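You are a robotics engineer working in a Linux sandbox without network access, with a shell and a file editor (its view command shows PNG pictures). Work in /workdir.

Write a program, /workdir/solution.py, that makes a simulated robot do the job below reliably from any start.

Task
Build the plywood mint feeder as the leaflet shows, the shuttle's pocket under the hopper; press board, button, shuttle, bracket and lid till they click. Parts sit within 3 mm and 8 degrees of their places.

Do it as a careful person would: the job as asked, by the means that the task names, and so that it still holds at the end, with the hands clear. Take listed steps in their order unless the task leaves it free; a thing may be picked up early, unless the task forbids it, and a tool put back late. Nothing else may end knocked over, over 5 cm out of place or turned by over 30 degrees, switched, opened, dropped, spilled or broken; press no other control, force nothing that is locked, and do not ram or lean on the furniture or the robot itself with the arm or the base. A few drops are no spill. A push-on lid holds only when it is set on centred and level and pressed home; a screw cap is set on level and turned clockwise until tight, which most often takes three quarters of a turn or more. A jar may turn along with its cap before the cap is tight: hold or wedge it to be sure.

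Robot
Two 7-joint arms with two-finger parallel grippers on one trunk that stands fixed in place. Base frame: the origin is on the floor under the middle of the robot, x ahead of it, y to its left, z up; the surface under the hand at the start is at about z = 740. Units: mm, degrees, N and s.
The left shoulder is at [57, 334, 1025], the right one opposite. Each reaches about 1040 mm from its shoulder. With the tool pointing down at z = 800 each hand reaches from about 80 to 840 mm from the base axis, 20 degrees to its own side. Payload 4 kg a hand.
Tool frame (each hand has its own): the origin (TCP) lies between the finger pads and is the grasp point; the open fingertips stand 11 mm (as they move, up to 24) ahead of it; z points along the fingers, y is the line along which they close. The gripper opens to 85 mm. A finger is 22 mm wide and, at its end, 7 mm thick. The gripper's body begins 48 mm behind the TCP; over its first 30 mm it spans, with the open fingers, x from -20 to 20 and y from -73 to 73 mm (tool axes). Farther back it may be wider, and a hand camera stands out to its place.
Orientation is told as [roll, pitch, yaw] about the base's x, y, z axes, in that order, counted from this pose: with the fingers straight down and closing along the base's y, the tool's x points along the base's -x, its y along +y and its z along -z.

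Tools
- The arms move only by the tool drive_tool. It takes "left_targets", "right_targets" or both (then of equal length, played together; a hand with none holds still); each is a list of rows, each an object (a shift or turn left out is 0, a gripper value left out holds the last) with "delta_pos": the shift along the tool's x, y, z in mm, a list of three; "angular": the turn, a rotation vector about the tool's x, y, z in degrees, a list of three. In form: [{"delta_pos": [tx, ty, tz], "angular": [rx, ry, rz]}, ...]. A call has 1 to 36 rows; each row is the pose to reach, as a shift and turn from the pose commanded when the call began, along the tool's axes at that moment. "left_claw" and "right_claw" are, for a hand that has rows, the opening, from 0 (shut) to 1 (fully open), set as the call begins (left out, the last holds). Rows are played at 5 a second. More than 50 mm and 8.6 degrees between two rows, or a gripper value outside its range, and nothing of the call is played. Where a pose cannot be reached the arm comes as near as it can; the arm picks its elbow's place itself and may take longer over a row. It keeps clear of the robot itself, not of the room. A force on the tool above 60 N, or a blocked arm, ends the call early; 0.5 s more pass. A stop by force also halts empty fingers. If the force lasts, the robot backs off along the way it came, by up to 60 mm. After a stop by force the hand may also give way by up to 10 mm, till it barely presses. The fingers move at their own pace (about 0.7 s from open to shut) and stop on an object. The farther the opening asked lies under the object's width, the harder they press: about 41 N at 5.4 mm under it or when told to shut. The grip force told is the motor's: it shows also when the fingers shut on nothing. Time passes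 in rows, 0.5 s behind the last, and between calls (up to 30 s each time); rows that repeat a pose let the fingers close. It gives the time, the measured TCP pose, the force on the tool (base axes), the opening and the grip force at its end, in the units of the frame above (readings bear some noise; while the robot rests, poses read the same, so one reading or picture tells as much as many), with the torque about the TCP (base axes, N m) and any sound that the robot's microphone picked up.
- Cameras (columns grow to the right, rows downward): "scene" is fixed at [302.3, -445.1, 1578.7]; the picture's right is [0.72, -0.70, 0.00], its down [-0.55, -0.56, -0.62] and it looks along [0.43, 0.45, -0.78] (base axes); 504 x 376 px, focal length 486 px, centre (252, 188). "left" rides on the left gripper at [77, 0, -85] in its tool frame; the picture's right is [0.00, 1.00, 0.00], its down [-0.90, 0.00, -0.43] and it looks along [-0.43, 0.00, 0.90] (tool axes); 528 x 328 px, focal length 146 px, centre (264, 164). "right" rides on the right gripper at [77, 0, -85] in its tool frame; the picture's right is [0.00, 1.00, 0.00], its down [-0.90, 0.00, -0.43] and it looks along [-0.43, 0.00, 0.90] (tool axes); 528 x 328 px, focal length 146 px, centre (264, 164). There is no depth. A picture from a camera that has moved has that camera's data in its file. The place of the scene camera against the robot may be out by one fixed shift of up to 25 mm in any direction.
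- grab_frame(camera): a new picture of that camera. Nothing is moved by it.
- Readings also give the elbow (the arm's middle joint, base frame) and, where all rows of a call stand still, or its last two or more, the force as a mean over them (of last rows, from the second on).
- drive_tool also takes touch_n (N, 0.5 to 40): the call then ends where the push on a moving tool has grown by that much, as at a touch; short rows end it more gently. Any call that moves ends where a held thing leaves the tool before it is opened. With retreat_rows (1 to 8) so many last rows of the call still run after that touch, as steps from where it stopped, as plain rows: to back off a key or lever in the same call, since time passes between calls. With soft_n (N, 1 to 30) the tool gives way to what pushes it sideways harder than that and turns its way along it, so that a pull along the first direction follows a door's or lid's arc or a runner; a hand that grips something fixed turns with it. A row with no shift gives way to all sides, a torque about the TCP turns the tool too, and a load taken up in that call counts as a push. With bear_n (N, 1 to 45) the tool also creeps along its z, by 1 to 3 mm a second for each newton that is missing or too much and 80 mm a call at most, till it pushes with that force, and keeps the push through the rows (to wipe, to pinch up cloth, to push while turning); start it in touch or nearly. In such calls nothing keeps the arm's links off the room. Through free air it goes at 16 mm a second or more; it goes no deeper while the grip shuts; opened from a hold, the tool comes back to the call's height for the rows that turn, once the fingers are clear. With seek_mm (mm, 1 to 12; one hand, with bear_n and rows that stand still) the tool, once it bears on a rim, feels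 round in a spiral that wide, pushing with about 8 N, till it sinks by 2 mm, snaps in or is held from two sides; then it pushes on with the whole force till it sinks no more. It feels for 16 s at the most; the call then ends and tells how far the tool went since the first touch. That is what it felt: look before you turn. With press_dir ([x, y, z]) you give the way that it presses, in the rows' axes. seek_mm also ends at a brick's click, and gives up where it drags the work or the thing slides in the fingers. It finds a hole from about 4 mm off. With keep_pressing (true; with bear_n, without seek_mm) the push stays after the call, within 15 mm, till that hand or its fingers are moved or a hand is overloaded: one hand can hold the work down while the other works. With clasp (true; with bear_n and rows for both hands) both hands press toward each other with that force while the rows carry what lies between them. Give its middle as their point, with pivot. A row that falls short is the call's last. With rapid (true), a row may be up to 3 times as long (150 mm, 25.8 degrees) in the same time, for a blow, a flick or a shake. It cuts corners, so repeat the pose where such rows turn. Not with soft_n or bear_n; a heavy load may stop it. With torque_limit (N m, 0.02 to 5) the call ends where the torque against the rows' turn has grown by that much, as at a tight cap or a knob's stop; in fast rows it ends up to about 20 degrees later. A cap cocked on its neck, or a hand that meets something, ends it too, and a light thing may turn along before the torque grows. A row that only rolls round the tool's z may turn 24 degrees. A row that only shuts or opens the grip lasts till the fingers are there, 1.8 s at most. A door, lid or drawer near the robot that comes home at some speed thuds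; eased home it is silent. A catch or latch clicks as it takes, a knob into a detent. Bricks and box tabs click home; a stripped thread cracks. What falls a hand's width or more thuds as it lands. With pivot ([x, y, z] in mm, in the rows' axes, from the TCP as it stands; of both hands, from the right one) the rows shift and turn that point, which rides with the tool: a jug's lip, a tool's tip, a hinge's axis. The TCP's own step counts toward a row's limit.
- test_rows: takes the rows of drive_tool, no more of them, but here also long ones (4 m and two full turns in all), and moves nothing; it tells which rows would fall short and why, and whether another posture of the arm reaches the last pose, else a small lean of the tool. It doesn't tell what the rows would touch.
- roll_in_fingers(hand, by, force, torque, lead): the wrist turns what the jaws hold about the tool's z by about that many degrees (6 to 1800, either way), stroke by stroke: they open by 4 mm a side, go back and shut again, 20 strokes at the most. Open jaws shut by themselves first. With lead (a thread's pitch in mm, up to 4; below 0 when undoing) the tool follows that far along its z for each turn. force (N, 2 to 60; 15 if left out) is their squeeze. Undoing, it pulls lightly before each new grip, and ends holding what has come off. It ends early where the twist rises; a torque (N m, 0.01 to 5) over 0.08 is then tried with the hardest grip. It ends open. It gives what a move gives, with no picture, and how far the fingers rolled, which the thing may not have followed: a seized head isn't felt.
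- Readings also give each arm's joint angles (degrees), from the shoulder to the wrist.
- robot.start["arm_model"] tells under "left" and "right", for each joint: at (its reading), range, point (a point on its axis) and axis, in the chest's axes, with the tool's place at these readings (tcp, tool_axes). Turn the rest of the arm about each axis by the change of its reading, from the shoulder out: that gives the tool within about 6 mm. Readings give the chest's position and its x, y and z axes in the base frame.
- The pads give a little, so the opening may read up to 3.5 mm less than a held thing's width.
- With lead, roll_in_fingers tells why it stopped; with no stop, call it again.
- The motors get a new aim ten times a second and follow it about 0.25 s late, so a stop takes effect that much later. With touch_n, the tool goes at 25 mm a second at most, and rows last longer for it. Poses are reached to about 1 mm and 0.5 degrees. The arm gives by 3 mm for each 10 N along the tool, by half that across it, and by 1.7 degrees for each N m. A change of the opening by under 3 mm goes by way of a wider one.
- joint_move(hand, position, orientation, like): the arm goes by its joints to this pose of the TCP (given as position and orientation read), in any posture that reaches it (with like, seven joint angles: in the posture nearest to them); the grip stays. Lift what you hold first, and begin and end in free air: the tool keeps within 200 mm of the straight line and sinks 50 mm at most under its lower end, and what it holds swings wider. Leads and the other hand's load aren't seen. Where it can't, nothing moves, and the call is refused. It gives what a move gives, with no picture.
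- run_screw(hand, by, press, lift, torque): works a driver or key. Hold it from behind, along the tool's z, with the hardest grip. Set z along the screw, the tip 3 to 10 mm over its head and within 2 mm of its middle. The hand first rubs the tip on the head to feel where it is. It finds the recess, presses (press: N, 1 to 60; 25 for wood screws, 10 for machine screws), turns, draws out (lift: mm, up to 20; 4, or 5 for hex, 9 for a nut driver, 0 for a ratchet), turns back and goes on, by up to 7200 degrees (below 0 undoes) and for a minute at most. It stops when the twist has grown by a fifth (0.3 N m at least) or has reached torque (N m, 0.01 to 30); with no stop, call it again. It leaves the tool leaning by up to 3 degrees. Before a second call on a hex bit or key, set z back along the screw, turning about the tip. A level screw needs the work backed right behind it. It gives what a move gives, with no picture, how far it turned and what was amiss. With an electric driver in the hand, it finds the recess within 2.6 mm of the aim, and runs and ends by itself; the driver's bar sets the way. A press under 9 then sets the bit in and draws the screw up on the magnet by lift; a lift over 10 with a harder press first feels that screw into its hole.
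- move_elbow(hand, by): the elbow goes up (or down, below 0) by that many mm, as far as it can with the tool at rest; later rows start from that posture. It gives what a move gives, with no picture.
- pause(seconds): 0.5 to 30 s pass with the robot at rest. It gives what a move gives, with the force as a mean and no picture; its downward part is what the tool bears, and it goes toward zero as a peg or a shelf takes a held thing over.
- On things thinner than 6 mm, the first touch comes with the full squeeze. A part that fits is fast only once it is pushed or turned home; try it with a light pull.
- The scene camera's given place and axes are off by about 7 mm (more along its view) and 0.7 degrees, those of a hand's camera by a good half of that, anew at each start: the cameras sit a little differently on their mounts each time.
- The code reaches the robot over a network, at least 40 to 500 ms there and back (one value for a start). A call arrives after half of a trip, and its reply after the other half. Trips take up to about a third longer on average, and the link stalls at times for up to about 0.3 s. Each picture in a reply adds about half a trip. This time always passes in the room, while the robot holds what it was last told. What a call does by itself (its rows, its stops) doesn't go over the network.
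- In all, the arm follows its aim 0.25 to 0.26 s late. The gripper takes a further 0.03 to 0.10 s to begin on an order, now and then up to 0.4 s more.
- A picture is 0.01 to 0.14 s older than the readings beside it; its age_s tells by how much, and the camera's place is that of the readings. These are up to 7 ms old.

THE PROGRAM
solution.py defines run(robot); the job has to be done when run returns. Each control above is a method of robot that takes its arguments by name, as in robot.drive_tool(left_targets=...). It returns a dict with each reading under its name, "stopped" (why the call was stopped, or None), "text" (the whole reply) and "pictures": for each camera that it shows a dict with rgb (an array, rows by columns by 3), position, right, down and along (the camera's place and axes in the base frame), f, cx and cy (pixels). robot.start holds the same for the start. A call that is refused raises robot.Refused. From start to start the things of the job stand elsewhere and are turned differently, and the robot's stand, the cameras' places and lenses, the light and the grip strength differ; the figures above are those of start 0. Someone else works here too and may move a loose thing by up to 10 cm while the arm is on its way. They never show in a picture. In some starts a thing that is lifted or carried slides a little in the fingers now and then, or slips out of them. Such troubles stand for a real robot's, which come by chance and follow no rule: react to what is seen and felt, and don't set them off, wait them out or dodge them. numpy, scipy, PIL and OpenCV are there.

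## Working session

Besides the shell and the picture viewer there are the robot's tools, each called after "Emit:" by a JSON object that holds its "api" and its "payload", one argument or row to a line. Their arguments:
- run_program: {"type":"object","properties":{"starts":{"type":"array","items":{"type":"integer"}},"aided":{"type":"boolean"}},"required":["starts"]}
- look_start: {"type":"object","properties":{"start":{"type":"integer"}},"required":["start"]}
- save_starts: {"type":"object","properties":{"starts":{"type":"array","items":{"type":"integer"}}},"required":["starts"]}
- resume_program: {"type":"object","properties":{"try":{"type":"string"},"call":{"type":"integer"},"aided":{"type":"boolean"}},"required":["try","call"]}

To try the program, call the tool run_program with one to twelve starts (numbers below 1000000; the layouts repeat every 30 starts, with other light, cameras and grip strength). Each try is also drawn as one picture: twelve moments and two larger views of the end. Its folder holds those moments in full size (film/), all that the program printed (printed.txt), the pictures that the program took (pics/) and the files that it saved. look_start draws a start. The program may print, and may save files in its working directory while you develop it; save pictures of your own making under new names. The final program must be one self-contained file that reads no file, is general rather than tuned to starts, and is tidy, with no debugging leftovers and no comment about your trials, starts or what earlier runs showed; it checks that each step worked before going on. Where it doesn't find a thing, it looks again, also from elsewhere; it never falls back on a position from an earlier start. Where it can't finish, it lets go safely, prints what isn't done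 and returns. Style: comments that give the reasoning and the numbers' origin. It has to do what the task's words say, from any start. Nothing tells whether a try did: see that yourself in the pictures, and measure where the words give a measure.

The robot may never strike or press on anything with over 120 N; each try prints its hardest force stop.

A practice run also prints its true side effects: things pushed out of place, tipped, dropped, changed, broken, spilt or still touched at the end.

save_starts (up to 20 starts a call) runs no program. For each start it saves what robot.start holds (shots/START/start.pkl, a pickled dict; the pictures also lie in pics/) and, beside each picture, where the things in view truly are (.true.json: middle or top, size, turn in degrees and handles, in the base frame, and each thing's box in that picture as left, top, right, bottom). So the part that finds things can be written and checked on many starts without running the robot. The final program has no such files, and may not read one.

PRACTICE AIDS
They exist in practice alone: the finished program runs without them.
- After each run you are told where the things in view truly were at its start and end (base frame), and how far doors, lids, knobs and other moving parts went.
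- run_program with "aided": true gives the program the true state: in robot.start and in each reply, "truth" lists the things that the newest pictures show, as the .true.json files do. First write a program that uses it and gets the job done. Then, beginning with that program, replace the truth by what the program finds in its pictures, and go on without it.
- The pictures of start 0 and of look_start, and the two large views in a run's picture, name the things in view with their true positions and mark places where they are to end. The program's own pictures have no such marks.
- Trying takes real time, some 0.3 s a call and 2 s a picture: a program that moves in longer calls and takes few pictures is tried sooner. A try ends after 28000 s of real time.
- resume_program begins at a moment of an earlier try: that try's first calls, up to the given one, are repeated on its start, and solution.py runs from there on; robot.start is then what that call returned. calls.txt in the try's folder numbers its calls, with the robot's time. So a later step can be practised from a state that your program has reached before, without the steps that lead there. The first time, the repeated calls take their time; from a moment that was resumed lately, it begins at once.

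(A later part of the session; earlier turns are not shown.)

```bash
cd /workdir; ls; ls dev src runs; cat src/a_geom.py; cat dev/cad.py
```

```text
dev
pics
runs
shots
solution.py
src
start0
dev:
cad.py
e1.py
e2.py
e3.py
e4.py
e5.py
fit0.py
m1.pkl
m1.py
m2.pkl
m2.py
view.py
xlib.py

runs:
002_start7
003_start2
004_start2
005_start2
006_start2
007_start2

src:
a_geom.py
import itertools
import math

import cv2
import numpy as np
from scipy import ndimage
from scipy.spatial.transform import Rotation

# ---------------------------------------------------------------------------
# Poses: 4 x 4 matrices, in mm and degrees
# ---------------------------------------------------------------------------

UP = np.array([0.0, 0.0, 1.0])
TOOL_DOWN = np.diag([-1.0, 1.0, -1.0, 1.0])  # the tool at orientation [0, 0, 0]


def shift(x=0.0, y=0.0, z=0.0):
    pose = np.eye(4)
    pose[:3, 3] = x, y, z
    return pose


def turn(x=0.0, y=0.0, z=0.0):
    """The rotation with this rotation vector."""
    pose = np.eye(4)
    pose[:3, :3] = cv2.Rodrigues(np.radians([x, y, z]))[0]
    return pose


def twist(six):
    return shift(*six[:3]) @ turn(*six[3:6])


def inv(pose):
    out = np.eye(4)
    out[:3, :3] = pose[:3, :3].T
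    out[:3, 3] = -pose[:3, :3].T @ pose[:3, 3]
    return out


def apply(pose, points):
    return np.asarray(points, float) @ pose[:3, :3].T + pose[:3, 3]


def rotvec(pose):
    return Rotation.from_matrix(pose[:3, :3]).as_rotvec(degrees=True)


def gap(a, b):
    """Distance and angle between two poses."""
    return np.linalg.norm(a[:3, 3] - b[:3, 3]), np.linalg.norm(rotvec(inv(a) @ b))


def heading(pose):
    return math.degrees(math.atan2(pose[1, 0], pose[0, 0]))


def lean(pose):
    """Angle between the pose's z and the vertical."""
    return math.degrees(math.acos(np.clip(pose[2, 2], -1, 1)))


def wrap(angle):
    return (angle + 180.0) % 360.0 - 180.0


def unit(v):
    return v / np.maximum(np.linalg.norm(v, axis=-1, keepdims=True), 1e-9)


def between(a, b, share):
    """The pose that share of the way from a to b."""
    out = a @ turn(*(rotvec(inv(a) @ b) * share))
    out[:3, 3] = a[:3, 3] + share * (b[:3, 3] - a[:3, 3])
    return out


# ---------------------------------------------------------------------------
# Shapes: convex solids with convex holes, which rays can be cast at
# ---------------------------------------------------------------------------

MATERIALS = ("mat", "wood", "burnt", "orange", "red", "white", "blue", "green", "black",
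             "steel", "grey", "glass", "hand")
MAT, WOOD, BURNT, ORANGE, RED, WHITE, BLUE, GREEN, BLACK, STEEL, GREY, GLASS, HAND = range(13)


def circle(radius, x=0.0, y=0.0, corners=24):
    """A polygon with the circle's mean radius."""
    angles = 2 * np.pi * np.arange(corners) / corners
    radius = radius * (1 + (np.pi / corners) ** 2 / 3)
    return np.c_[x + radius * np.cos(angles), y + radius * np.sin(angles)]


def rectangle(length, width, x=0.0, y=0.0, radius=0.0):
    points = []
    for k, (sx, sy) in enumerate(((1, 1), (-1, 1), (-1, -1), (1, -1))):
        for angle in np.radians(90 * k + np.linspace(0, 90, 5)) if radius else [0.0]:
            points.append((x + sx * (length / 2 - radius) + radius * np.cos(angle),
                           y + sy * (width / 2 - radius) + radius * np.sin(angle)))
    return np.array(points)


class Solid:
    """A convex outline (anticlockwise) drawn from z0 to z1, where it may have become another."""

    def __init__(self, outline, z0, z1, material=MAT, upper=None, side=None, holes=(), pose=None):
        pose = np.eye(4) if pose is None else pose
        count = len(outline)
        low = apply(pose, np.c_[outline, np.full(count, z0)])
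        high = apply(pose, np.c_[outline if upper is None else upper, np.full(count, z1)])
        low_next, high_next = np.roll(low, -1, 0), np.roll(high, -1, 0)
        sides = unit(np.cross(low_next - low + high_next - high, high - low))
        top = np.tile(pose[:3, 2], (count, 1))
        self.normals = np.r_[sides, -top[:1], top[:1]]
        self.offsets = (self.normals * np.r_[low, low[:1], high[:1]]).sum(1)
        self.side = material if side is None else side
        self.materials = np.r_[np.full(count, self.side), material, material]
        self.corners = np.r_[low, high]
        self.centre = self.corners.mean(0)
        self.radius = np.linalg.norm(self.corners - self.centre, axis=1).max()
        self.holes = holes
        # An edge is its two ends and the normals of the two faces that meet in it.
        self.edges = np.concatenate([np.stack([low, low_next, sides, -top], 1),
                                     np.stack([high, high_next, sides, top], 1),
                                     np.stack([low, high, sides, np.roll(sides, 1, 0)], 1)])
        for hole in holes:
            edges = hole.edges.copy()
            edges[:, 2] *= -1
            edges[2 * len(edges) // 3:, 3] *= -1
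            self.edges = np.r_[self.edges, edges]

    def span(self, origin, rays):
        """Where the rays enter and leave the convex body, and through which faces."""
        rate = rays @ self.normals.T
        rate[np.abs(rate) < 1e-9] = 1e-9
        reach = (self.offsets - self.normals @ origin) / rate
        entry, leave = np.where(rate < 0, reach, -1e9), np.where(rate > 0, reach, 1e9)
        face_in, face_out, rows = entry.argmax(1), leave.argmin(1), np.arange(len(rays))
        return entry[rows, face_in], leave[rows, face_out], face_in, face_out

    def cast(self, origin, rays):
        near, far, face, _ = self.span(origin, rays)
        normal, material = self.normals[face], self.materials[face]
        for hole in self.holes:
            hole_near, hole_far, _, face = hole.span(origin, rays)
            through = (hole_near <= near + 1e-3) & (hole_far > near)
            near = np.where(through, hole_far + 1e-3, near)
            normal[through], material[through] = -hole.normals[face[through]], self.side
        return np.where((near < far) & (near > 0), near, np.inf), normal, material

    def depth_of(self, points):
        """How far the points lie outside (below 0: inside); holes count as filled."""
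        return (points @ self.normals.T - self.offsets).max(1)


class Shape:
    def __init__(self, *solids):
        self.solids = solids
        self.edges = np.concatenate([s.edges for s in solids])
        self.corners = np.concatenate([s.corners for s in solids])
        self.low, self.high = self.corners.min(0), self.corners.max(0)
        self.centre = (self.low + self.high) / 2
        self.radius = np.linalg.norm(self.corners - self.centre, axis=1).max()


def cast(scene, origin, rays):
    """First hits of unit rays in a list of (shape, pose): distance, normal, material, list index."""
    distance, normal = np.full(len(rays), np.inf), np.tile(UP, (len(rays), 1))
    material, owner = np.full(len(rays), MAT), np.full(len(rays), -1)

    def aimed_at(body, start, directions):
        towards = body.centre - start
        return towards @ towards - np.maximum(directions @ towards, 0) ** 2 <= body.radius ** 2

    for index, (shape, pose) in enumerate(scene):
        start, local = apply(inv(pose), origin), rays @ pose[:3, :3]
        if not aimed_at(shape, start, local).any():
            continue
        for solid in shape.solids:
            rows = np.flatnonzero(aimed_at(solid, start, local))
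            if len(rows):
                far, faces, stuff = solid.cast(start, local[rows])
                first = far < distance[rows]
                rows = rows[first]
                distance[rows], normal[rows] = far[first], faces[first] @ pose[:3, :3].T
                material[rows], owner[rows] = stuff[first], index
    return distance, normal, material, owner
# parametric models, for measuring only
def hole(o,z0,z1,**k): return Solid(o,z0,z1,**k)
DIMS=dict(
base=dict(L=190,W=140,T=12,r=8,sx=76,sy=34.5,sw=6.6,sl=32,sd=8,cx=-31.5,cy=22.5,cro=22,cri=20,ch=2,px0=-70,px1=-7,py0=-20,py1=-53,pr=3.5,ph=4,pinr=1.6,pinh=9,bx=54,by=-36,bro=16,bri=11,bh=11,tx=5.5,ty=54,tl=30,tw=19,th=59,tli=24,twi=13,td=17),
deck=dict(L=176,W=58,T=6,r=5,sx=76,sw=6.6,sl=21,hx=-22,hy=-4,hr=12.5,ox=0,oy=19.5,orr=7,px=59,py0=5,py1=-14,pr=2.7,ph=12,pt=14,prt=1.8),
shuttle=dict(T=4,H=18,hr=7,R=48,px=22,py=-24,pr=11.5,po=15,a1=25,hr2=7),
bracket=dict(ro=17,ri=14.5,rz0=6,rz1=21,lr=11,lz=8,bx=37,bl=16,bw=33,bh=19,nw=13,nz0=8,nz1=16,hx=37,hy=9.3,hr=3,br=1.5),
board=dict(L=72,W=54,T=1.6,hx=31.5,hy=16.5,hr=2.2,Hy=24,Hw=5,Hl=50,Hx=0,Hh=10,ux0=-38,ux1=-23,uy=0,uw=12,uh=10),
servo=dict(L=23,W=12,H=23,eL=32,ez0=16,ez1=18.5,sx=-5.5,br=5.8,bh=28,sr=2.5,sh=34),
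button=dict(sr=10,sh=11,cr=15.5,ch=19,rr=12,rh=23),
cup=dict(r0=19,r1=21,z1=25,ro=22.3,H=30,ri=20.5,ri0=18),
lid=dict(r=17,H=12),
tube=dict(r=13.7,H=85,b0=60,b1=70,ri=12.5),
wall=dict(W=58,T=6,z0=8,z1=70,H=78,tw=20,tw1=17,hr=11,hz=39,bw=31),
)
UPRIGHT=turn(120/3**.5,120/3**.5,120/3**.5)  # x->y, y->z, z->x
def build(name,d):
    g=type('D',(),d)
    if name=='base':
        T=g.T
        S=[Solid(rectangle(g.L,g.W,radius=g.r),0,T,WOOD,side=BURNT,holes=[hole(rectangle(g.sw,g.sl,s*g.sx,g.sy),T-g.sd,T) for s in(-1,1)]),
           Solid(circle(g.cro,g.cx,g.cy),T,T+g.ch,ORANGE,holes=[hole(circle(g.cri,g.cx,g.cy),T,T+g.ch)]),
           Solid(circle(g.bro,g.bx,g.by),T,T+g.bh,BLACK,holes=[hole(circle(g.bri,g.bx,g.by),T,T+g.bh)]),
           Solid(rectangle(g.tl,g.tw,g.tx,g.ty),T,g.th,ORANGE,holes=[hole(rectangle(g.tli,g.twi,g.tx,g.ty),g.th-g.td,g.th)])]
        for x in(g.px0,g.px1):
            for y in(g.py0,g.py1):
                S+=[Solid(circle(g.pr,x,y,12),T,T+g.ph,BLACK),Solid(circle(g.pinr,x,y,8),T+g.ph,T+g.pinh,BLACK)]
    if name=='deck':
        T=g.T
        S=[Solid(rectangle(g.L,g.W,radius=g.r),0,T,WOOD,side=BURNT,holes=[hole(rectangle(g.sw,g.sl,s*g.sx,0),0,T) for s in(-1,1)]+[hole(circle(g.hr,g.hx,g.hy),0,T),hole(circle(g.orr,g.ox,g.oy),0,T)])]
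        for y in(g.py0,g.py1): S+=[Solid(circle(g.pr,g.px,y,12),T,g.ph,WOOD,side=BURNT),Solid(circle(g.pr,g.px,y,12),g.ph,g.pt,WOOD,upper=circle(g.prt,g.px,y,12))]
    if name=='shuttle':
        ap=np.degrees(np.arctan2(g.py,g.px)); D=np.hypot(g.px,g.py)
        t0=ap-np.degrees(np.arccos((g.hr2-g.po)/D)); t1=g.a1+np.degrees(np.arccos(g.hr2/g.R))
        arc=lambda r,x,y,a,b,n:[(x+r*np.cos(np.radians(t)),y+r*np.sin(np.radians(t))) for t in np.linspace(a,b,n)]
        o=np.array(arc(g.po,g.px,g.py,t0,ap-8,9)+arc(g.R,0,0,ap,g.a1,14)+arc(g.hr2,0,0,t1,t0+360,8))
        S=[Solid(o,0,g.T,WHITE,holes=[hole(circle(g.pr,g.px,g.py),0,g.T)]),Solid(circle(g.hr),g.T,g.H,WHITE)]
    if name=='bracket':
        S=[Solid(circle(g.ro),g.rz0,g.rz1,ORANGE,holes=[hole(circle(g.ri),g.lz,g.rz1),hole(circle(g.lr),g.rz0,g.lz+.01)]),
           Solid(rectangle(g.bl,g.bw,g.bx,0,g.br),0,g.bh,ORANGE,holes=[hole(circle(g.hr,g.hx,s*g.hy,12),0,g.bh) for s in(-1,1)]),
           Solid(rectangle(15,g.nw,22.6,0),g.nz0,g.nz1,ORANGE)]
    if name=='board':
        S=[Solid(rectangle(g.L,g.W),0,g.T,BLACK,holes=[hole(circle(g.hr,a*g.hx,b*g.hy,12),0,g.T) for a in(-1,1) for b in(-1,1)]),
           Solid(rectangle(g.ux1-g.ux0,g.uw,(g.ux0+g.ux1)/2,g.uy),g.T,g.uh,STEEL)]+[Solid(rectangle(g.Hl,g.Hw,g.Hx,s*g.Hy),g.T,g.Hh,BLACK) for s in(-1,1)]
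    if name=='servo':
        S=[Solid(rectangle(g.L,g.W),0,g.H,BLUE),Solid(rectangle(g.eL,g.W),g.ez0,g.ez1,BLUE),Solid(circle(g.br,g.sx,0,16),g.H,g.bh,BLUE),Solid(circle(g.sr,g.sx,0,12),g.bh,g.sh,WHITE)]
    if name=='button':
        S=[Solid(circle(g.sr),0,g.sh,BLACK),Solid(circle(g.cr),g.sh,g.ch,BLACK),Solid(circle(g.rr),g.ch,g.rh,RED)]
    if name=='cup':
        S=[Solid(circle(g.r0),0,g.z1,GREEN,upper=circle(g.r1),holes=[hole(circle(g.ri0),2,g.z1,upper=circle(g.ri))]),Solid(circle(g.ro),g.z1,g.H,GREEN,holes=[hole(circle(g.ri),g.z1,g.H)])]
    if name=='lid': S=[Solid(circle(g.r),0,g.H,RED)]
    if name=='tube': S=[Solid(circle(g.r),0,g.b0,GLASS),Solid(circle(g.r),g.b0,g.b1,GREEN),Solid(circle(g.r),g.b1,g.H,GLASS)]
    if name=='wall':
        k=dict(side=BURNT,pose=UPRIGHT); t=g.T/2
        S=[Solid(rectangle(g.W,g.z1-g.z0,0,(g.z0+g.z1)/2),-t,t,WOOD,holes=[hole(circle(g.hr,0,g.hz),-t,t,pose=UPRIGHT)],**k),
           Solid(np.array([(g.tw/2,g.z1),(g.tw/2,g.H-2),(g.tw1/2,g.H),(-g.tw1/2,g.H),(-g.tw/2,g.H-2),(-g.tw/2,g.z1)]),-t,t,WOOD,**k)]
    return Shape(*S)
```

```bash
cd /workdir; cat dev/fit0.py; cat dev/xlib.py; cat dev/e5.py; cat dev/view.py
```

```text
exec(open('/workdir/src/a_geom.py').read()); exec(open('/workdir/dev/cad.py').read())
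import pickle,json,time,os
np.set_printoptions(precision=3,suppress=True,linewidth=200)
class V:
    def __init__(s,l):
        P=l['pic']; s.tag=l['tag']; s.hand=l['cam']; s.l=l
        s.rgb=P['rgb'].astype('f4'); s.f=P['f']; s.c=np.array([P['cx'],P['cy']])-.5
        M=np.c_[P['right'],P['down'],P['along']]; U,_,W=np.linalg.svd(M)
        s.nom=np.eye(4); s.nom[:3,:3]=U@W; s.nom[:3,3]=P['position']
    def cam(s,cal): return s.nom@twist(cal[:6])
    def project(s,cal,X):
        c=apply(inv(s.cam(cal)),X); xy=c[:,:2]/np.maximum(c[:,2:],1)
        r2=np.minimum((xy**2).sum(1,keepdims=True),6)
        return xy*(1+cal[7]/100*r2+cal[10]/1000*r2**2)*s.f*(1+cal[6]/100)+s.c+cal[8:10]
    def rays(s,cal,uv):
        d=(uv-s.c-cal[8:10])/(s.f*(1+cal[6]/100)); xy=d.copy()
        for _ in range(12):
            r2=(xy**2).sum(1,keepdims=True); xy=d/(1+cal[7]/100*r2+cal[10]/1000*r2**2)
        return unit(np.c_[xy,np.ones(len(xy))])@s.cam(cal)[:3,:3].T
FM=np.zeros((328,528),np.uint8)
cv2.fillPoly(FM,[np.array([(30,328),(100,238),(155,228),(198,185),(220,185),(218,220),(200,262),(205,280),(220,262),(310,262),(325,280),(330,262),(310,220),(310,185),(332,185),(375,228),(430,238),(500,328)])],1)
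def samples(v,cal,shape,T,spacing=2.0,others=()):
    E=shape.edges; C=v.cam(cal); o=apply(inv(T),C[:3,3])
    w=o-(E[:,0]+E[:,1])/2
    f1=(w*E[:,2]).sum(1)>0; f2=(w*E[:,3]).sum(1)>0
    sharp=(E[:,2]*E[:,3]).sum(1)<0.68
    dz=apply(inv(C)@T,E[:,:2].reshape(-1,3))[:,2].reshape(-1,2).min(1)
    idx=np.flatnonzero(((f1!=f2)|(sharp&f1&f2))&(dz>5))
    a=v.project(cal,apply(T,E[idx,0])); b=v.project(cal,apply(T,E[idx,1]))
    ln=np.minimum(np.linalg.norm(b-a,axis=1),500)+1e-6; cum=np.cumsum(ln)
    if len(cum)==0: return None
    s=np.arange(spacing/2,cum[-1],spacing); k=np.searchsorted(cum,s); fr=1-(cum[k]-s)/ln[k]; seg=idx[k]
    P=E[seg,0]+fr[:,None]*(E[seg,1]-E[seg,0]); X=apply(T,P)
    uv=v.project(cal,X); t=unit(v.project(cal,apply(T,P+.05*unit(E[seg,1]-E[seg,0])))-uv); n=np.c_[-t[:,1],t[:,0]]
    ok=(uv[:,0]>6)&(uv[:,0]<521)&(uv[:,1]>6)&(uv[:,1]<321)
    ok[ok]=FM[uv[ok,1].astype(int),uv[ok,0].astype(int)]==0
    seg,fr,X,uv,n=seg[ok],fr[ok],X[ok],uv[ok],n[ok]
    offs=np.array([-2,-.2,.2,2])
    d,nr,m,own=cast([(shape,T)]+list(others),C[:3,3],v.rays(cal,(uv[None]+offs[:,None,None]*n[None]).reshape(-1,2)))
    d=np.minimum(d.reshape(4,-1),1e4);nr=nr.reshape(4,-1,3);m=m.reshape(4,-1)
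    D=np.linalg.norm(X-C[:3,3],axis=1)
    vis=np.abs(np.minimum(d[1],d[2])-D)<2.5
    same=lambda i,j:(m[i]==m[j])&((nr[i]*nr[j]).sum(1)>.68)
    ok=vis&~same(1,2)&same(0,1)&same(2,3)
    return dict(seg=seg[ok],fr=fr[ok],uv=uv[ok],n=n[ok],m=m[1:3,ok].T,nr=nr[1:3,ok].transpose(1,0,2))
COL=np.array([(105,125,90),(205,160,100),(45,30,20),(190,85,25),(185,35,30),(215,200,175),(30,45,150),(35,100,45),(35,33,30),(170,160,145),(70,65,65),(115,120,108),(25,25,22)],float)
def match(v,S,rng):
    s=np.arange(-rng-2,rng+2.01,.5); uv,n=S['uv'],S['n']; t=np.c_[n[:,1],-n[:,0]]
    prof=0
    for a in(-.7,0,.7):
        g=(uv[:,None]+s[None,:,None]*n[:,None]+a*t[:,None]).astype('f4')
        prof=prof+cv2.remap(v.rgb,g[...,0],g[...,1],cv2.INTER_LINEAR)/3
    sh=(.7+.3*np.clip(S['nr'][...,2],0,1))[...,None]*COL[S['m']]
    e=unit(sh[:,1]-sh[:,0])
    G=prof[:,4:]-prof[:,:-4]; sg=s[2:-2]
    mag=np.linalg.norm(G,axis=2); al=(G*e[:,None]).sum(2)
    sc=np.where(al>.3*mag,mag,0)*np.exp(-.5*(sg/(rng*.8))**2)
    pk=np.zeros_like(sc,bool); pk[:,1:-1]=(mag[:,1:-1]>=mag[:,:-2])&(mag[:,1:-1]>mag[:,2:])
    sc=np.where(pk,sc,0); k=np.clip(sc.argmax(1),1,len(sg)-2); r=np.arange(len(k))
    a,b,c=mag[r,k-1],mag[r,k],mag[r,k+1]
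    off=sg[k]+.25*np.clip((a-c)/np.minimum(a-2*b+c,-1e-6),-1,1)
    S['q']=uv+off[:,None]*n; S['w']=np.clip((sc[r,k]-6)/40,0,1)
    return S
def draw(v,cal,items,s=3,box=None):
    im=cv2.resize(v.rgb[:,:,::-1].astype('u1'),None,fx=s,fy=s,interpolation=cv2.INTER_CUBIC).copy(); allp=[]
    for shape,T in items:
        S=samples(v,cal,shape,T,1.5)
        if S is None: continue
        for p in S['uv']: cv2.circle(im,tuple(((p+.5)*s).astype(int)),0,(255,255,0),-1); allp.append(p)
    if box:
        c=(np.mean(allp,0)*s).astype(int) if allp else (400,400); im=cv2.copyMakeBorder(im,box,box,box,box,0); im=im[c[1]:c[1]+2*box,c[0]:c[0]+2*box]
    im=np.ascontiguousarray(im); cv2.putText(im,v.tag,(3,12),0,0.45,(0,255,255),1)
    return im
def grid(ims,n):
    ims=list(ims)
    while len(ims)%n: ims.append(ims[0]*0)
    return np.vstack([np.hstack(ims[i:i+n]) for i in range(0,len(ims),n)])
def bundle(objs,cals,free,ranges,calsig=None,dimsig=3,verbose=True):
    """objs: list of dict(name,T,views,sig6); cals: dict key->11 vector; free: dict name->list of dims"""
    keys=list(cals); dk=[(n,k) for n in free for k in free[n]]
    d0={n:dict(DIMS[n]) for n in free}; T0=[o['T'].copy() for o in objs]; c0={k:cals[k].copy() for k in keys}
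    calsig=np.array([5,5,5,1,1,1,5,3,2,2,1e-4] if calsig is None else calsig,float)
    x=np.zeros(11*len(keys)+6*len(objs)+len(dk)); sig=np.r_[np.tile(calsig,len(keys)),np.concatenate([o['sig'] for o in objs]),np.full(len(dk),dimsig)]
    o0=11*len(keys); o1=o0+6*len(objs)
    def dims(n,x):
        d=dict(d0.get(n,DIMS[n]))
        for i,(m,k) in enumerate(dk):
            if m==n: d[k]+=x[o1+i]
        return d
    def pose(i,x):
        p=x[o0+6*i:o0+6*i+6]; return shift(*p[:3])@T0[i]@turn(*p[3:])
    cal=lambda k,x:c0[k]+x[11*keys.index(k):11*keys.index(k)+11]
    for rng in ranges:
        H=np.diag(1/sig**2); g=x/sig**2; stats=[]
        for i,o in enumerate(objs):
            n=o['name']; sh=build(n,dims(n,x))
            di=[o1+j for j,(m,k) in enumerate(dk) if m==n]; Es={}
            for j in di:
                y=x.copy(); y[j]+=1e-3; Es[j]=build(n,dims(n,y)).edges
            rs=[]
            for v in o['views']:
                S=samples(v,cal(v.key,x),sh,pose(i,x))
                if S is None or len(S['uv'])<5: continue
                S=match(v,S,rng)
                def res(y,E):
                    P=E[S['seg'],0]+S['fr'][:,None]*(E[S['seg'],1]-E[S['seg'],0])
                    return ((v.project(cal(v.key,y),apply(pose(i,y),P))-S['q'])*S['n']).sum(1)
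                r=res(x,sh.edges); k0=11*keys.index(v.key); ids=list(range(k0,k0+11))+list(range(o0+6*i,o0+6*i+6))+di
                J=np.zeros((len(r),len(ids)))
                for a,j in enumerate(ids):
                    y=x.copy(); y[j]+=1e-3; J[:,a]=(res(y,Es.get(j,sh.edges))-r)/1e-3
                w=S['w']/(1+(r/max(.35,rng/4))**2)/.5**2
                H[np.ix_(ids,ids)]+=J.T@(J*w[:,None]); g[ids]+=J.T@(w*r); rs.append(r[S['w']>.3])
            stats.append(np.median(np.abs(np.concatenate(rs))))
        x=x-np.linalg.solve(H,g)
    sd=np.sqrt(np.diag(np.linalg.inv(H)))
    for i,o in enumerate(objs):
        o['T']=pose(i,x)
        if verbose: print(o['name'],o['T'][:3,3],round(heading(o['T']),2),round(lean(o['T']),2),'med res',round(stats[i],3))
    for k in keys:
        cals[k]=cal(k,x)
        if verbose: print(k,cals[k],'+-',sd[11*keys.index(k):11*keys.index(k)+11])
    for n in free:
        DIMS[n]=dims(n,x)
        if verbose: print(n,{k:(round(float(DIMS[n][k]),2),round(float(sd[o1+i]),2)) for i,(m,k) in enumerate(dk) if m==n})
def load(run):
    out=[]
    for l in pickle.load(open(f'/workdir/runs/{run}/log.pkl','rb')):
        if l['cam']=='scene': continue
        v=V(l); v.key=run+v.hand; out.append(v)
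    return out
import numpy as np, pickle, time, os
from scipy.spatial.transform import Rotation as Rot
np.set_printoptions(precision=2,suppress=True,linewidth=200)
R0=np.diag([-1.,1,-1])
def rpy(r,p,y): return Rot.from_euler('xyz',[r,p,y],degrees=True).as_matrix()@R0
def torpy(R): return Rot.from_matrix(R@R0).as_euler('xyz',degrees=True)
def Rz(a): return Rot.from_euler('z',a,degrees=True).as_matrix()
def Ry(a): return Rot.from_euler('y',a,degrees=True).as_matrix()
def Rx(a): return Rot.from_euler('x',a,degrees=True).as_matrix()
def rv(R): return Rot.from_matrix(R).as_rotvec(degrees=True)
def ex(v): return Rot.from_rotvec(v,degrees=True).as_matrix()
CAM=np.array([77,0,-85.])
class X:
    def __init__(s,robot):
        s.r=robot; s.last=dict(robot.start); s.log=[]
        s.truth=robot.start.get('truth')
    def pose(s,h): return np.array(s.last[h+'_position'],float),rpy(*s.last[h+'_orientation'])
    def q(s,h): return np.array(s.last[h+'_joint angles'])
    def note(s,rep,tag=''):
        s.last={**s.last,**rep}
        return rep
    def drive(s,h,poses,claw=None,**kw):
        p0,Rr=s.pose(h)
        rows=[{'delta_pos':(Rr.T@(p-p0)).tolist(),'angular':rv(Rr.T@R).tolist()} for p,R in poses]
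        a={h+'_targets':rows}
        if claw is not None: a[h+'_claw']=claw
        rep=s.note(s.r.drive_tool(**a,**kw))
        if rep['stopped']: print('STOP',rep['stopped'])
        return rep
    def go(s,h,p,R=None,claw=None,step=40,hold=1,**kw):
        p=np.array(p,float)
        p0,Rr=s.pose(h)
        if R is None: R=Rr
        v=rv(R@Rr.T)
        n=max(1,int(np.ceil(max(np.linalg.norm(p-p0)/step,np.linalg.norm(v)/8))))
        poses=[(p0+(p-p0)*k/n,ex(v*k/n)@Rr) for k in range(1,n+1)]
        while len(poses)>30:
            s.drive(h,poses[:30],claw,**kw); poses=poses[30:]
        return s.drive(h,poses+[poses[-1]]*hold,claw,**kw)
    def jm(s,h,p,R,like=None):
        a=dict(hand=h,position=[float(v) for v in p],orientation=torpy(R).tolist())
        if like is not None: a['like']=[float(v) for v in like]
        return s.note(s.r.joint_move(**a))
    def snap(s,h,tag):
        rep=s.r.grab_frame(camera=h)
        pic=rep['pictures'][h]
        s.log.append(dict(tag=tag,cam=h,pic=pic,pose=s.pose(h) if h!='scene' else None,truth=rep.get('truth'),open=s.last.get(h+'_opening'),q=s.last.get(h+'_joint angles')))
        return rep
    def save(s):
        pickle.dump(s.log,open('log.pkl','wb'))
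def run(robot):
    x=X(robot); h='right'
    def show(t,h='right'):
        P,R=x.pose(h); L=x.last
        print(t,P,L[h+'_orientation'],'F',L[h+'_contact_force'],'open',L[h+'_opening'],L[h+'_finger_force'],L['clock'])
    def extra(rep):
        print('    ',[l for l in rep['text'].split('\n') if not l.startswith(('left_','right_','chest','clock'))])
    x.go('left',[400,450,1050])
    x.go(h,[540,-100,900],rpy(0,0,-30))
    for w in (1,.7,.35,0):
        x.go(h,[540,-100,780],claw=w,hold=4)
        show(f'free{w}'); x.snap(h,f'fingers{w}')
        rep=x.go(h,[540,-100,740],step=2,touch_n=2); show(f'touch{w}'); extra(rep)
        rep=x.note(robot.drive_tool(right_targets=[{}]*8,bear_n=5)); show('bear5'); extra(rep)
        rep=x.note(robot.drive_tool(right_targets=[{}]*8,bear_n=20)); show('bear20'); extra(rep)
    x.go(h,[540,-100,900])
    for k in range(6):
        rep=x.note(robot.drive_tool(right_targets=[{}]*2,bear_n=2)); show('bearfree'); 
    extra(rep)
    x.go(h,[540,-100,775],hold=2); show('pre')
    rep=x.note(robot.drive_tool(right_targets=[{}]*5,bear_n=15,seek_mm=3)); show('seek'); extra(rep)
    x.go(h,[540,-100,880],claw=1)
    B=np.array([625.2,17.35,740]); RB=Rz(-89.6)
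    for tag,c,yaws,z in (('tower',(5.5,53),(-20,-90),815),('posts',(-38,-36),(-20,-100),785),('ring',(-31,22),(-20,-100),815),('socket',(52,-36),(-20,-100),785)):
        c=B+RB@np.array([*c,0])
        for yw in yaws:
            for tl in (0,25):
                R=Rz(yw)@Ry(-tl)@R0
                p=c+Rz(yw)@np.array([55 if tl==0 else 62,0,0]); p[2]=max(z,815)
                x.go(h,[p[0],p[1],860],R); x.go(h,p,R,hold=2,touch_n=4); x.snap(h,f'{tag}_{yw}_{tl}'); x.go(h,[p[0],p[1],860],R)
    # wall
    x.go(h,[500,0,900],rpy(0,0,-20))
    l='left'
    x.go(l,[600,290,900],rpy(0,0,0),claw=.35); x.go(l,[600,290,822]); x.go(l,[600,290,822]);
    x.go(l,[600,290,822],claw=0,hold=5); show('wall',l)
    x.go(l,[600,290,860],step=5); show('lifted',l); x.snap(l,'wallhand')
    x.go(l,[520,200,920]); 
    x.go(h,[500,60,920],rpy(0,0,-90)); x.go(h,[520,60,900],rpy(0,0,-200)); x.go(h,[520,130,850],Rz(-270)@Ry(-45)@R0); show('viewer'); x.snap(h,'wallside')
    x.go(h,[520,150,840],Rz(-270)@Ry(-55)@R0); show('viewer'); x.snap(h,'wallside2')
    x.go(h,[520,0,920],rpy(0,0,-200)); x.go(h,[520,-50,920],rpy(0,0,-90))
    x.go(l,[600,290,880]); x.go(l,[600,290,840]); x.go(l,[600,290,840]); x.snap(l,'wallback')
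    rep=x.note(robot.drive_tool(left_targets=[{}]*5,bear_n=10,seek_mm=4)); show('seek',l); extra(rep)
    x.go(l,x.pose(l)[0],claw=.35,hold=4); x.go(l,[600,290,900]); x.go(l,[400,450,1050])
    # base
    t=B+RB@np.array([5.5,53,0])
    x.go(h,[t[0],t[1],880],rpy(0,0,-89.6),claw=.6); x.go(h,[t[0],t[1],795],touch_n=5); x.go(h,[t[0],t[1],795],claw=0,hold=5); show('tower')
    x.go(h,[t[0],t[1],825],step=5,hold=4); show('lifted'); print(x.last['right_ft_torque']); x.snap(h,'baselift')
    x.go(h,[t[0]-70,t[1]-10,825],rpy(0,0,-50),step=10); rep=x.go(h,[t[0]-70,t[1]-10,790],touch_n=6); show('down'); extra(rep)
    x.go(h,x.pose(h)[0],claw=.6,hold=4); x.go(h,x.pose(h)[0]+[0,0,100]); x.snap(h,'end')
    x.save()
import pickle, numpy as np, cv2, sys
def proj(P,X):
    X=np.asarray(X,float)-P['position']; z=X@P['along']
    return np.stack([X@P['right']/z*P['f']+P['cx'],X@P['down']/z*P['f']+P['cy']],-1)
def crop(P,c,half,s):
    u,v=proj(P,c); u=int(u);v=int(v)
    im=cv2.copyMakeBorder(P['rgb'][:,:,::-1],300,300,300,300,cv2.BORDER_CONSTANT)
    u=np.clip(u,-100,600);v=np.clip(v,-100,400)
    return cv2.resize(im[300+v-half:300+v+half,300+u-half:300+u+half],None,fx=s,fy=s,interpolation=cv2.INTER_CUBIC)
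def grid(ims,n):
    ims=list(ims)
    while len(ims)%n: ims.append(ims[0]*0)
    return np.vstack([np.hstack(ims[i:i+n]) for i in range(0,len(ims),n)])
def label(im,t):
    im=np.ascontiguousarray(im); cv2.putText(im,t,(3,12),0,0.45,(0,255,255),1); return im
```

```bash
cd /workdir; cat runs/007_start2/printed.txt | cut -c1-260 | head -150; cat shots/2/pics/*scene*.true.json 2>/dev/null | head -c 5000; ls shots/2 shots/2/pics
```

```text
free1 [541.1 -99.8 780.7] [0.1, 0.1, -30.1] F [-0.4, -0.5, -0.7] open 85.3 0.0 5.8
STOP stopped in row 10 (right hand): the force on the tool changed by as much as was asked; the commanded pose now lies on the row's line, as far along as the tool got
touch1 [ 539.2 -100.7  765.8] [0.1, 0.1, -30.1] F [-0.3, -0.8, 0.8] open 85.3 0.0 8.5
     ["right joints allow a turn about the tool's z of: [350.0, -90.0]", "stopped in row 10 (right hand): the force on the tool changed by as much as was asked; the commanded pose now lies on the row's line, as far along as the tool got"]
bear5 [539.  -99.6 764.7] [0.6, 0.0, -30.0] F [-0.5, -0.4, 3.8] open 85.6 0.7 10.7
     ["right joints allow a turn about the tool's z of: [350.0, -90.0]"]
bear20 [542.5 -93.6 761.4] [2.4, -0.3, -29.8] F [-1.3, 3.4, 20.0] open 86.2 0.0 12.9
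     ["right joints allow a turn about the tool's z of: [350.0, -90.0]"]
free0.7 [ 537.9 -103.3  773.2] [1.0, -0.5, -29.8] F [0.5, 1.3, 10.4] open 60.4 3.2 14.6
STOP stopped in row 2 (right hand): the force on the tool changed by as much as was asked; the commanded pose now lies on the row's line, as far along as the tool got
touch0.7 [ 538.1 -103.4  773.4] [1.3, -0.5, -29.8] F [-1.0, -0.2, 1.7] open 58.9 0.2 15.8
     ["right joints allow a turn about the tool's z of: [350.0, -90.0]", "stopped in row 2 (right hand): the force on the tool changed by as much as was asked; the commanded pose now lies on the row's line, as far along as the tool got"]
bear5 [ 538.9 -101.7  772.4] [1.5, -0.6, -29.7] F [-1.0, -0.1, 4.7] open 60.1 1.1 18.0
     ["right joints allow a turn about the tool's z of: [350.0, -100.0]"]
bear20 [541.4 -98.6 759.9] [1.8, -0.9, -29.4] F [0.6, 0.7, 12.1] open 63.6 4.5 20.2
     ["right joints allow a turn about the tool's z of: [350.0, -100.0]"]
free0.35 [ 537.  -102.5  772.5] [1.2, -0.4, -30.0] F [-0.3, -0.1, -0.1] open 30.1 0.0 21.8
STOP stopped in row 3 (right hand): the force on the tool changed by as much as was asked; the commanded pose now lies on the row's line, as far along as the tool got
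touch0.35 [ 538.  -102.7  771.9] [1.2, -0.4, -30.0] F [-0.9, 0.1, -0.3] open 30.4 0.0 23.1
     ["right joints allow a turn about the tool's z of: [350.0, -100.0]", "stopped in row 3 (right hand): the force on the tool changed by as much as was asked; the commanded pose now lies on the row's line, as far along as the tool got"]
bear5 [ 537.9 -102.8  771.7] [1.6, -0.5, -29.9] F [-1.1, 0.7, 4.7] open 30.4 0.2 25.4
     ["right joints allow a turn about the tool's z of: [350.0, -100.0]"]
bear20 [540.4 -98.2 767.5] [2.2, -0.8, -29.6] F [-1.5, 3.2, 15.1] open 32.9 2.7 27.6
     ["right joints allow a turn about the tool's z of: [350.0, -100.0]"]
free0 [ 537.4 -105.3  769.4] [1.1, -0.5, -29.5] F [0.3, -0.1, 0.1] open 0.0 24.4 29.2
STOP stopped in row 5 (right hand): the force on the tool changed by as much as was asked; the commanded pose now lies on the row's line, as far along as the tool got
touch0 [ 537.9 -104.   764. ] [1.1, -0.5, -29.5] F [0.3, -0.2, 0.3] open 0.0 24.3 30.9
     ["right joints allow a turn about the tool's z of: [350.0, -100.0]", "stopped in row 5 (right hand): the force on the tool changed by as much as was asked; the commanded pose now lies on the row's line, as far along as the tool got"]
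bear5 [ 537.9 -104.   763.9] [1.1, -0.4, -29.5] F [-0.5, -0.7, 6.1] open 0.0 24.9 33.1
     ["right joints allow a turn about the tool's z of: [350.0, -100.0]"]
bear20 [ 537.9 -104.   763.8] [1.1, -0.3, -29.5] F [-6.8, -4.1, 19.8] open 0.0 24.0 35.3
     ["right joints allow a turn about the tool's z of: [350.0, -100.0]"]
bearfree [539.6 -98.  885.3] [1.1, -0.5, -29.5] F [-0.1, 0.2, 0.0] open 0.0 24.2 38.0
bearfree [539.5 -98.1 883.2] [1.1, -0.5, -29.5] F [-0.1, 0.1, -0.6] open 0.0 23.5 39.0
bearfree [539.4 -98.  881.4] [1.1, -0.5, -29.5] F [-0.5, -0.1, -0.2] open 0.0 24.0 40.0
bearfree [539.4 -98.  880.2] [1.1, -0.5, -29.5] F [0.2, -0.3, 1.1] open 0.0 23.5 41.0
bearfree [539.2 -98.1 878. ] [1.1, -0.5, -29.5] F [-0.1, 0.8, 0.3] open 0.0 24.1 42.0
bearfree [539.3 -97.9 876.2] [1.1, -0.5, -29.5] F [0.0, 0.1, -1.0] open 0.0 23.9 43.0
     ["right joints allow a turn about the tool's z of: [340.0, -90.0]"]
pre [541.4 -99.5 776.9] [1.1, -0.5, -29.5] F [-0.5, -0.7, 0.7] open 0.0 23.9 44.6
seek [541.6 -99.3 764. ] [1.3, -0.4, -29.5] F [-0.6, 1.1, 8.0] open 0.0 24.3 62.4
     ["right joints allow a turn about the tool's z of: [350.0, -90.0]", 'the right tool went since the first touch: [0.0, -0.1, 0.0]']
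wall [599.4 290.6 820.9] [-0.2, 0.1, 0.1] F [0.4, -0.4, -0.3] open 5.9 28.9 172.9
lifted [600.1 290.8 858.9] [-0.2, 0.1, 0.1] F [0.3, -0.8, 0.6] open 5.9 29.1 175.3
viewer [518.9 132.  850.8] [-0.2, -44.9, 90.1] F [0.1, 0.4, 0.1] open 85.0 0.0 186.3
viewer [520.8 149.2 839.3] [-0.2, -54.7, 90.2] F [-0.2, 0.0, 0.7] open 85.0 0.1 187.7
STOP stopped in row 1 (left hand): the held thing left the tool; the commanded pose is now the measured one
seek [595.9 287.2 778.9] [-0.5, -0.6, 0.0] F [1.2, -0.7, 9.8] open 0.0 22.9 219.0
     ["left joints allow a turn about the tool's z of: [40.0, -360.0]", 'the left tool went since the first touch: [-3.2, -3.3, 0.1]']
tower [678.9  11.8 795.1] [-0.1, 0.0, -89.6] F [0.0, 0.3, 0.4] open 18.4 29.4 233.5
lifted [680.   12.1 824.2] [0.0, -0.1, -89.5] F [0.0, 0.6, -2.2] open 18.4 29.7 236.1
[-0.03, -0.12, -0.03]
STOP stopped in row 2 (right hand): the force on the tool changed by as much as was asked; the commanded pose now lies on the row's line, as far along as the tool got
down [608.5   3.4 795.3] [-0.1, 0.3, -50.3] F [-0.6, 0.1, -1.8] open 18.4 29.8 241.0
     ["right joints allow a turn about the tool's z of: [300.0, -100.0]", "stopped in row 2 (right hand): the force on the tool changed by as much as was asked; the commanded pose now lies on the row's line, as far along as the tool got"]
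{"time_s": 0.0, "things": [{"name": "feeder base", "centre": [625.0, 17.0, 769.0], "size": [190.0, 140.0, 59.0], "yaw": -90.0, "tilt": 0, "foot_top_z": [740.0, 799.0], "box": [233, 165, 311, 229]}, {"name": "micro servo", "centre": [476.0, 108.0, 757.0], "size": [32.0, 12.0, 34.0], "yaw": 141.0, "tilt": 0, "foot_top_z": [740.0, 774.0], "box": [197, 178, 210, 190]}, {"name": "catch cup", "centre": [452.0, 331.0, 755.0], "size": [45.0, 44.0, 30.0], "yaw": -131.0, "tilt": 0, "foot_top_z": [740.0, 770.0], "box": [168, 130, 184, 146]}, {"name": "feeder wall", "centre": [600.0, 345.0, 783.0], "size": [6.0, 58.0, 78.0], "yaw": -90.0, "tilt": 0, "foot_top_z": [744.0, 822.0], "box": [213, 106, 232, 128]}, {"name": "feeder wall", "centre": [600.0, 290.0, 783.0], "size": [6.0, 58.0, 78.0], "yaw": -90.0, "tilt": 0, "foot_top_z": [744.0, 822.0], "box": [218, 115, 238, 138]}, {"name": "feeder deck", "centre": [475.0, -288.0, 747.0], "size": [176.0, 58.0, 14.0], "yaw": -160.0, "tilt": 0, "foot_top_z": [740.0, 754.0], "box": [211, 283, 299, 358]}, {"name": "hopper tube", "centre": [685.0, 172.0, 782.0], "size": [28.0, 27.0, 85.0], "yaw": 32.0, "tilt": 0, "foot_top_z": [740.0, 825.0], "box": [266, 132, 275, 159]}, {"name": "feeder controller board", "centre": [463.0, 233.0, 745.0], "size": [74.0, 54.0, 10.0], "yaw": -22.0, "tilt": 0, "foot_top_z": [740.0, 750.0], "box": [174, 152, 202, 167]}, {"name": "feed button", "centre": [402.0, -112.0, 751.0], "size": [31.0, 31.0, 23.0], "yaw": -168.0, "tilt": 0, "foot_top_z": [740.0, 763.0], "box": [190, 249, 204, 263]}, {"name": "mint shuttle", "centre": [417.0, -20.0, 749.0], "size": [55.0, 65.0, 18.0], "yaw": -16.0, "tilt": 0, "foot_top_z": [740.0, 758.0], "box": [182, 217, 206, 239]}, {"name": "hopper bracket", "centre": [692.0, -308.0, 748.0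], "size": [62.0, 34.0, 21.0], "yaw": -62.0, "tilt": 8, "foot_top_z": [733.0, 763.0], "box": [346, 279, 379, 308]}, {"name": "hopper lid", "centre": [655.0, -158.0, 746.0], "size": [34.0, 34.0, 12.0], "yaw": 1.0, "tilt": 0, "foot_top_z": [740.0, 752.0], "box": [304, 236, 319, 250]}, {"name": "feeder leaflet", "centre": [874.0, 87.0, 873.0], "size": [420.0, 193.0, 265.0], "yaw": -82.0, "tilt": 0, "foot_top_z": [740.0, 1005.0], "box": [276, 38, 445, 220]}]}shots/2:
pics
start.pkl

shots/2/pics:
000_left.json
000_left.png
000_left.true.json
000_right.json
000_right.png
000_right.true.json
000_scene.json
000_scene.png
000_scene.true.json
```

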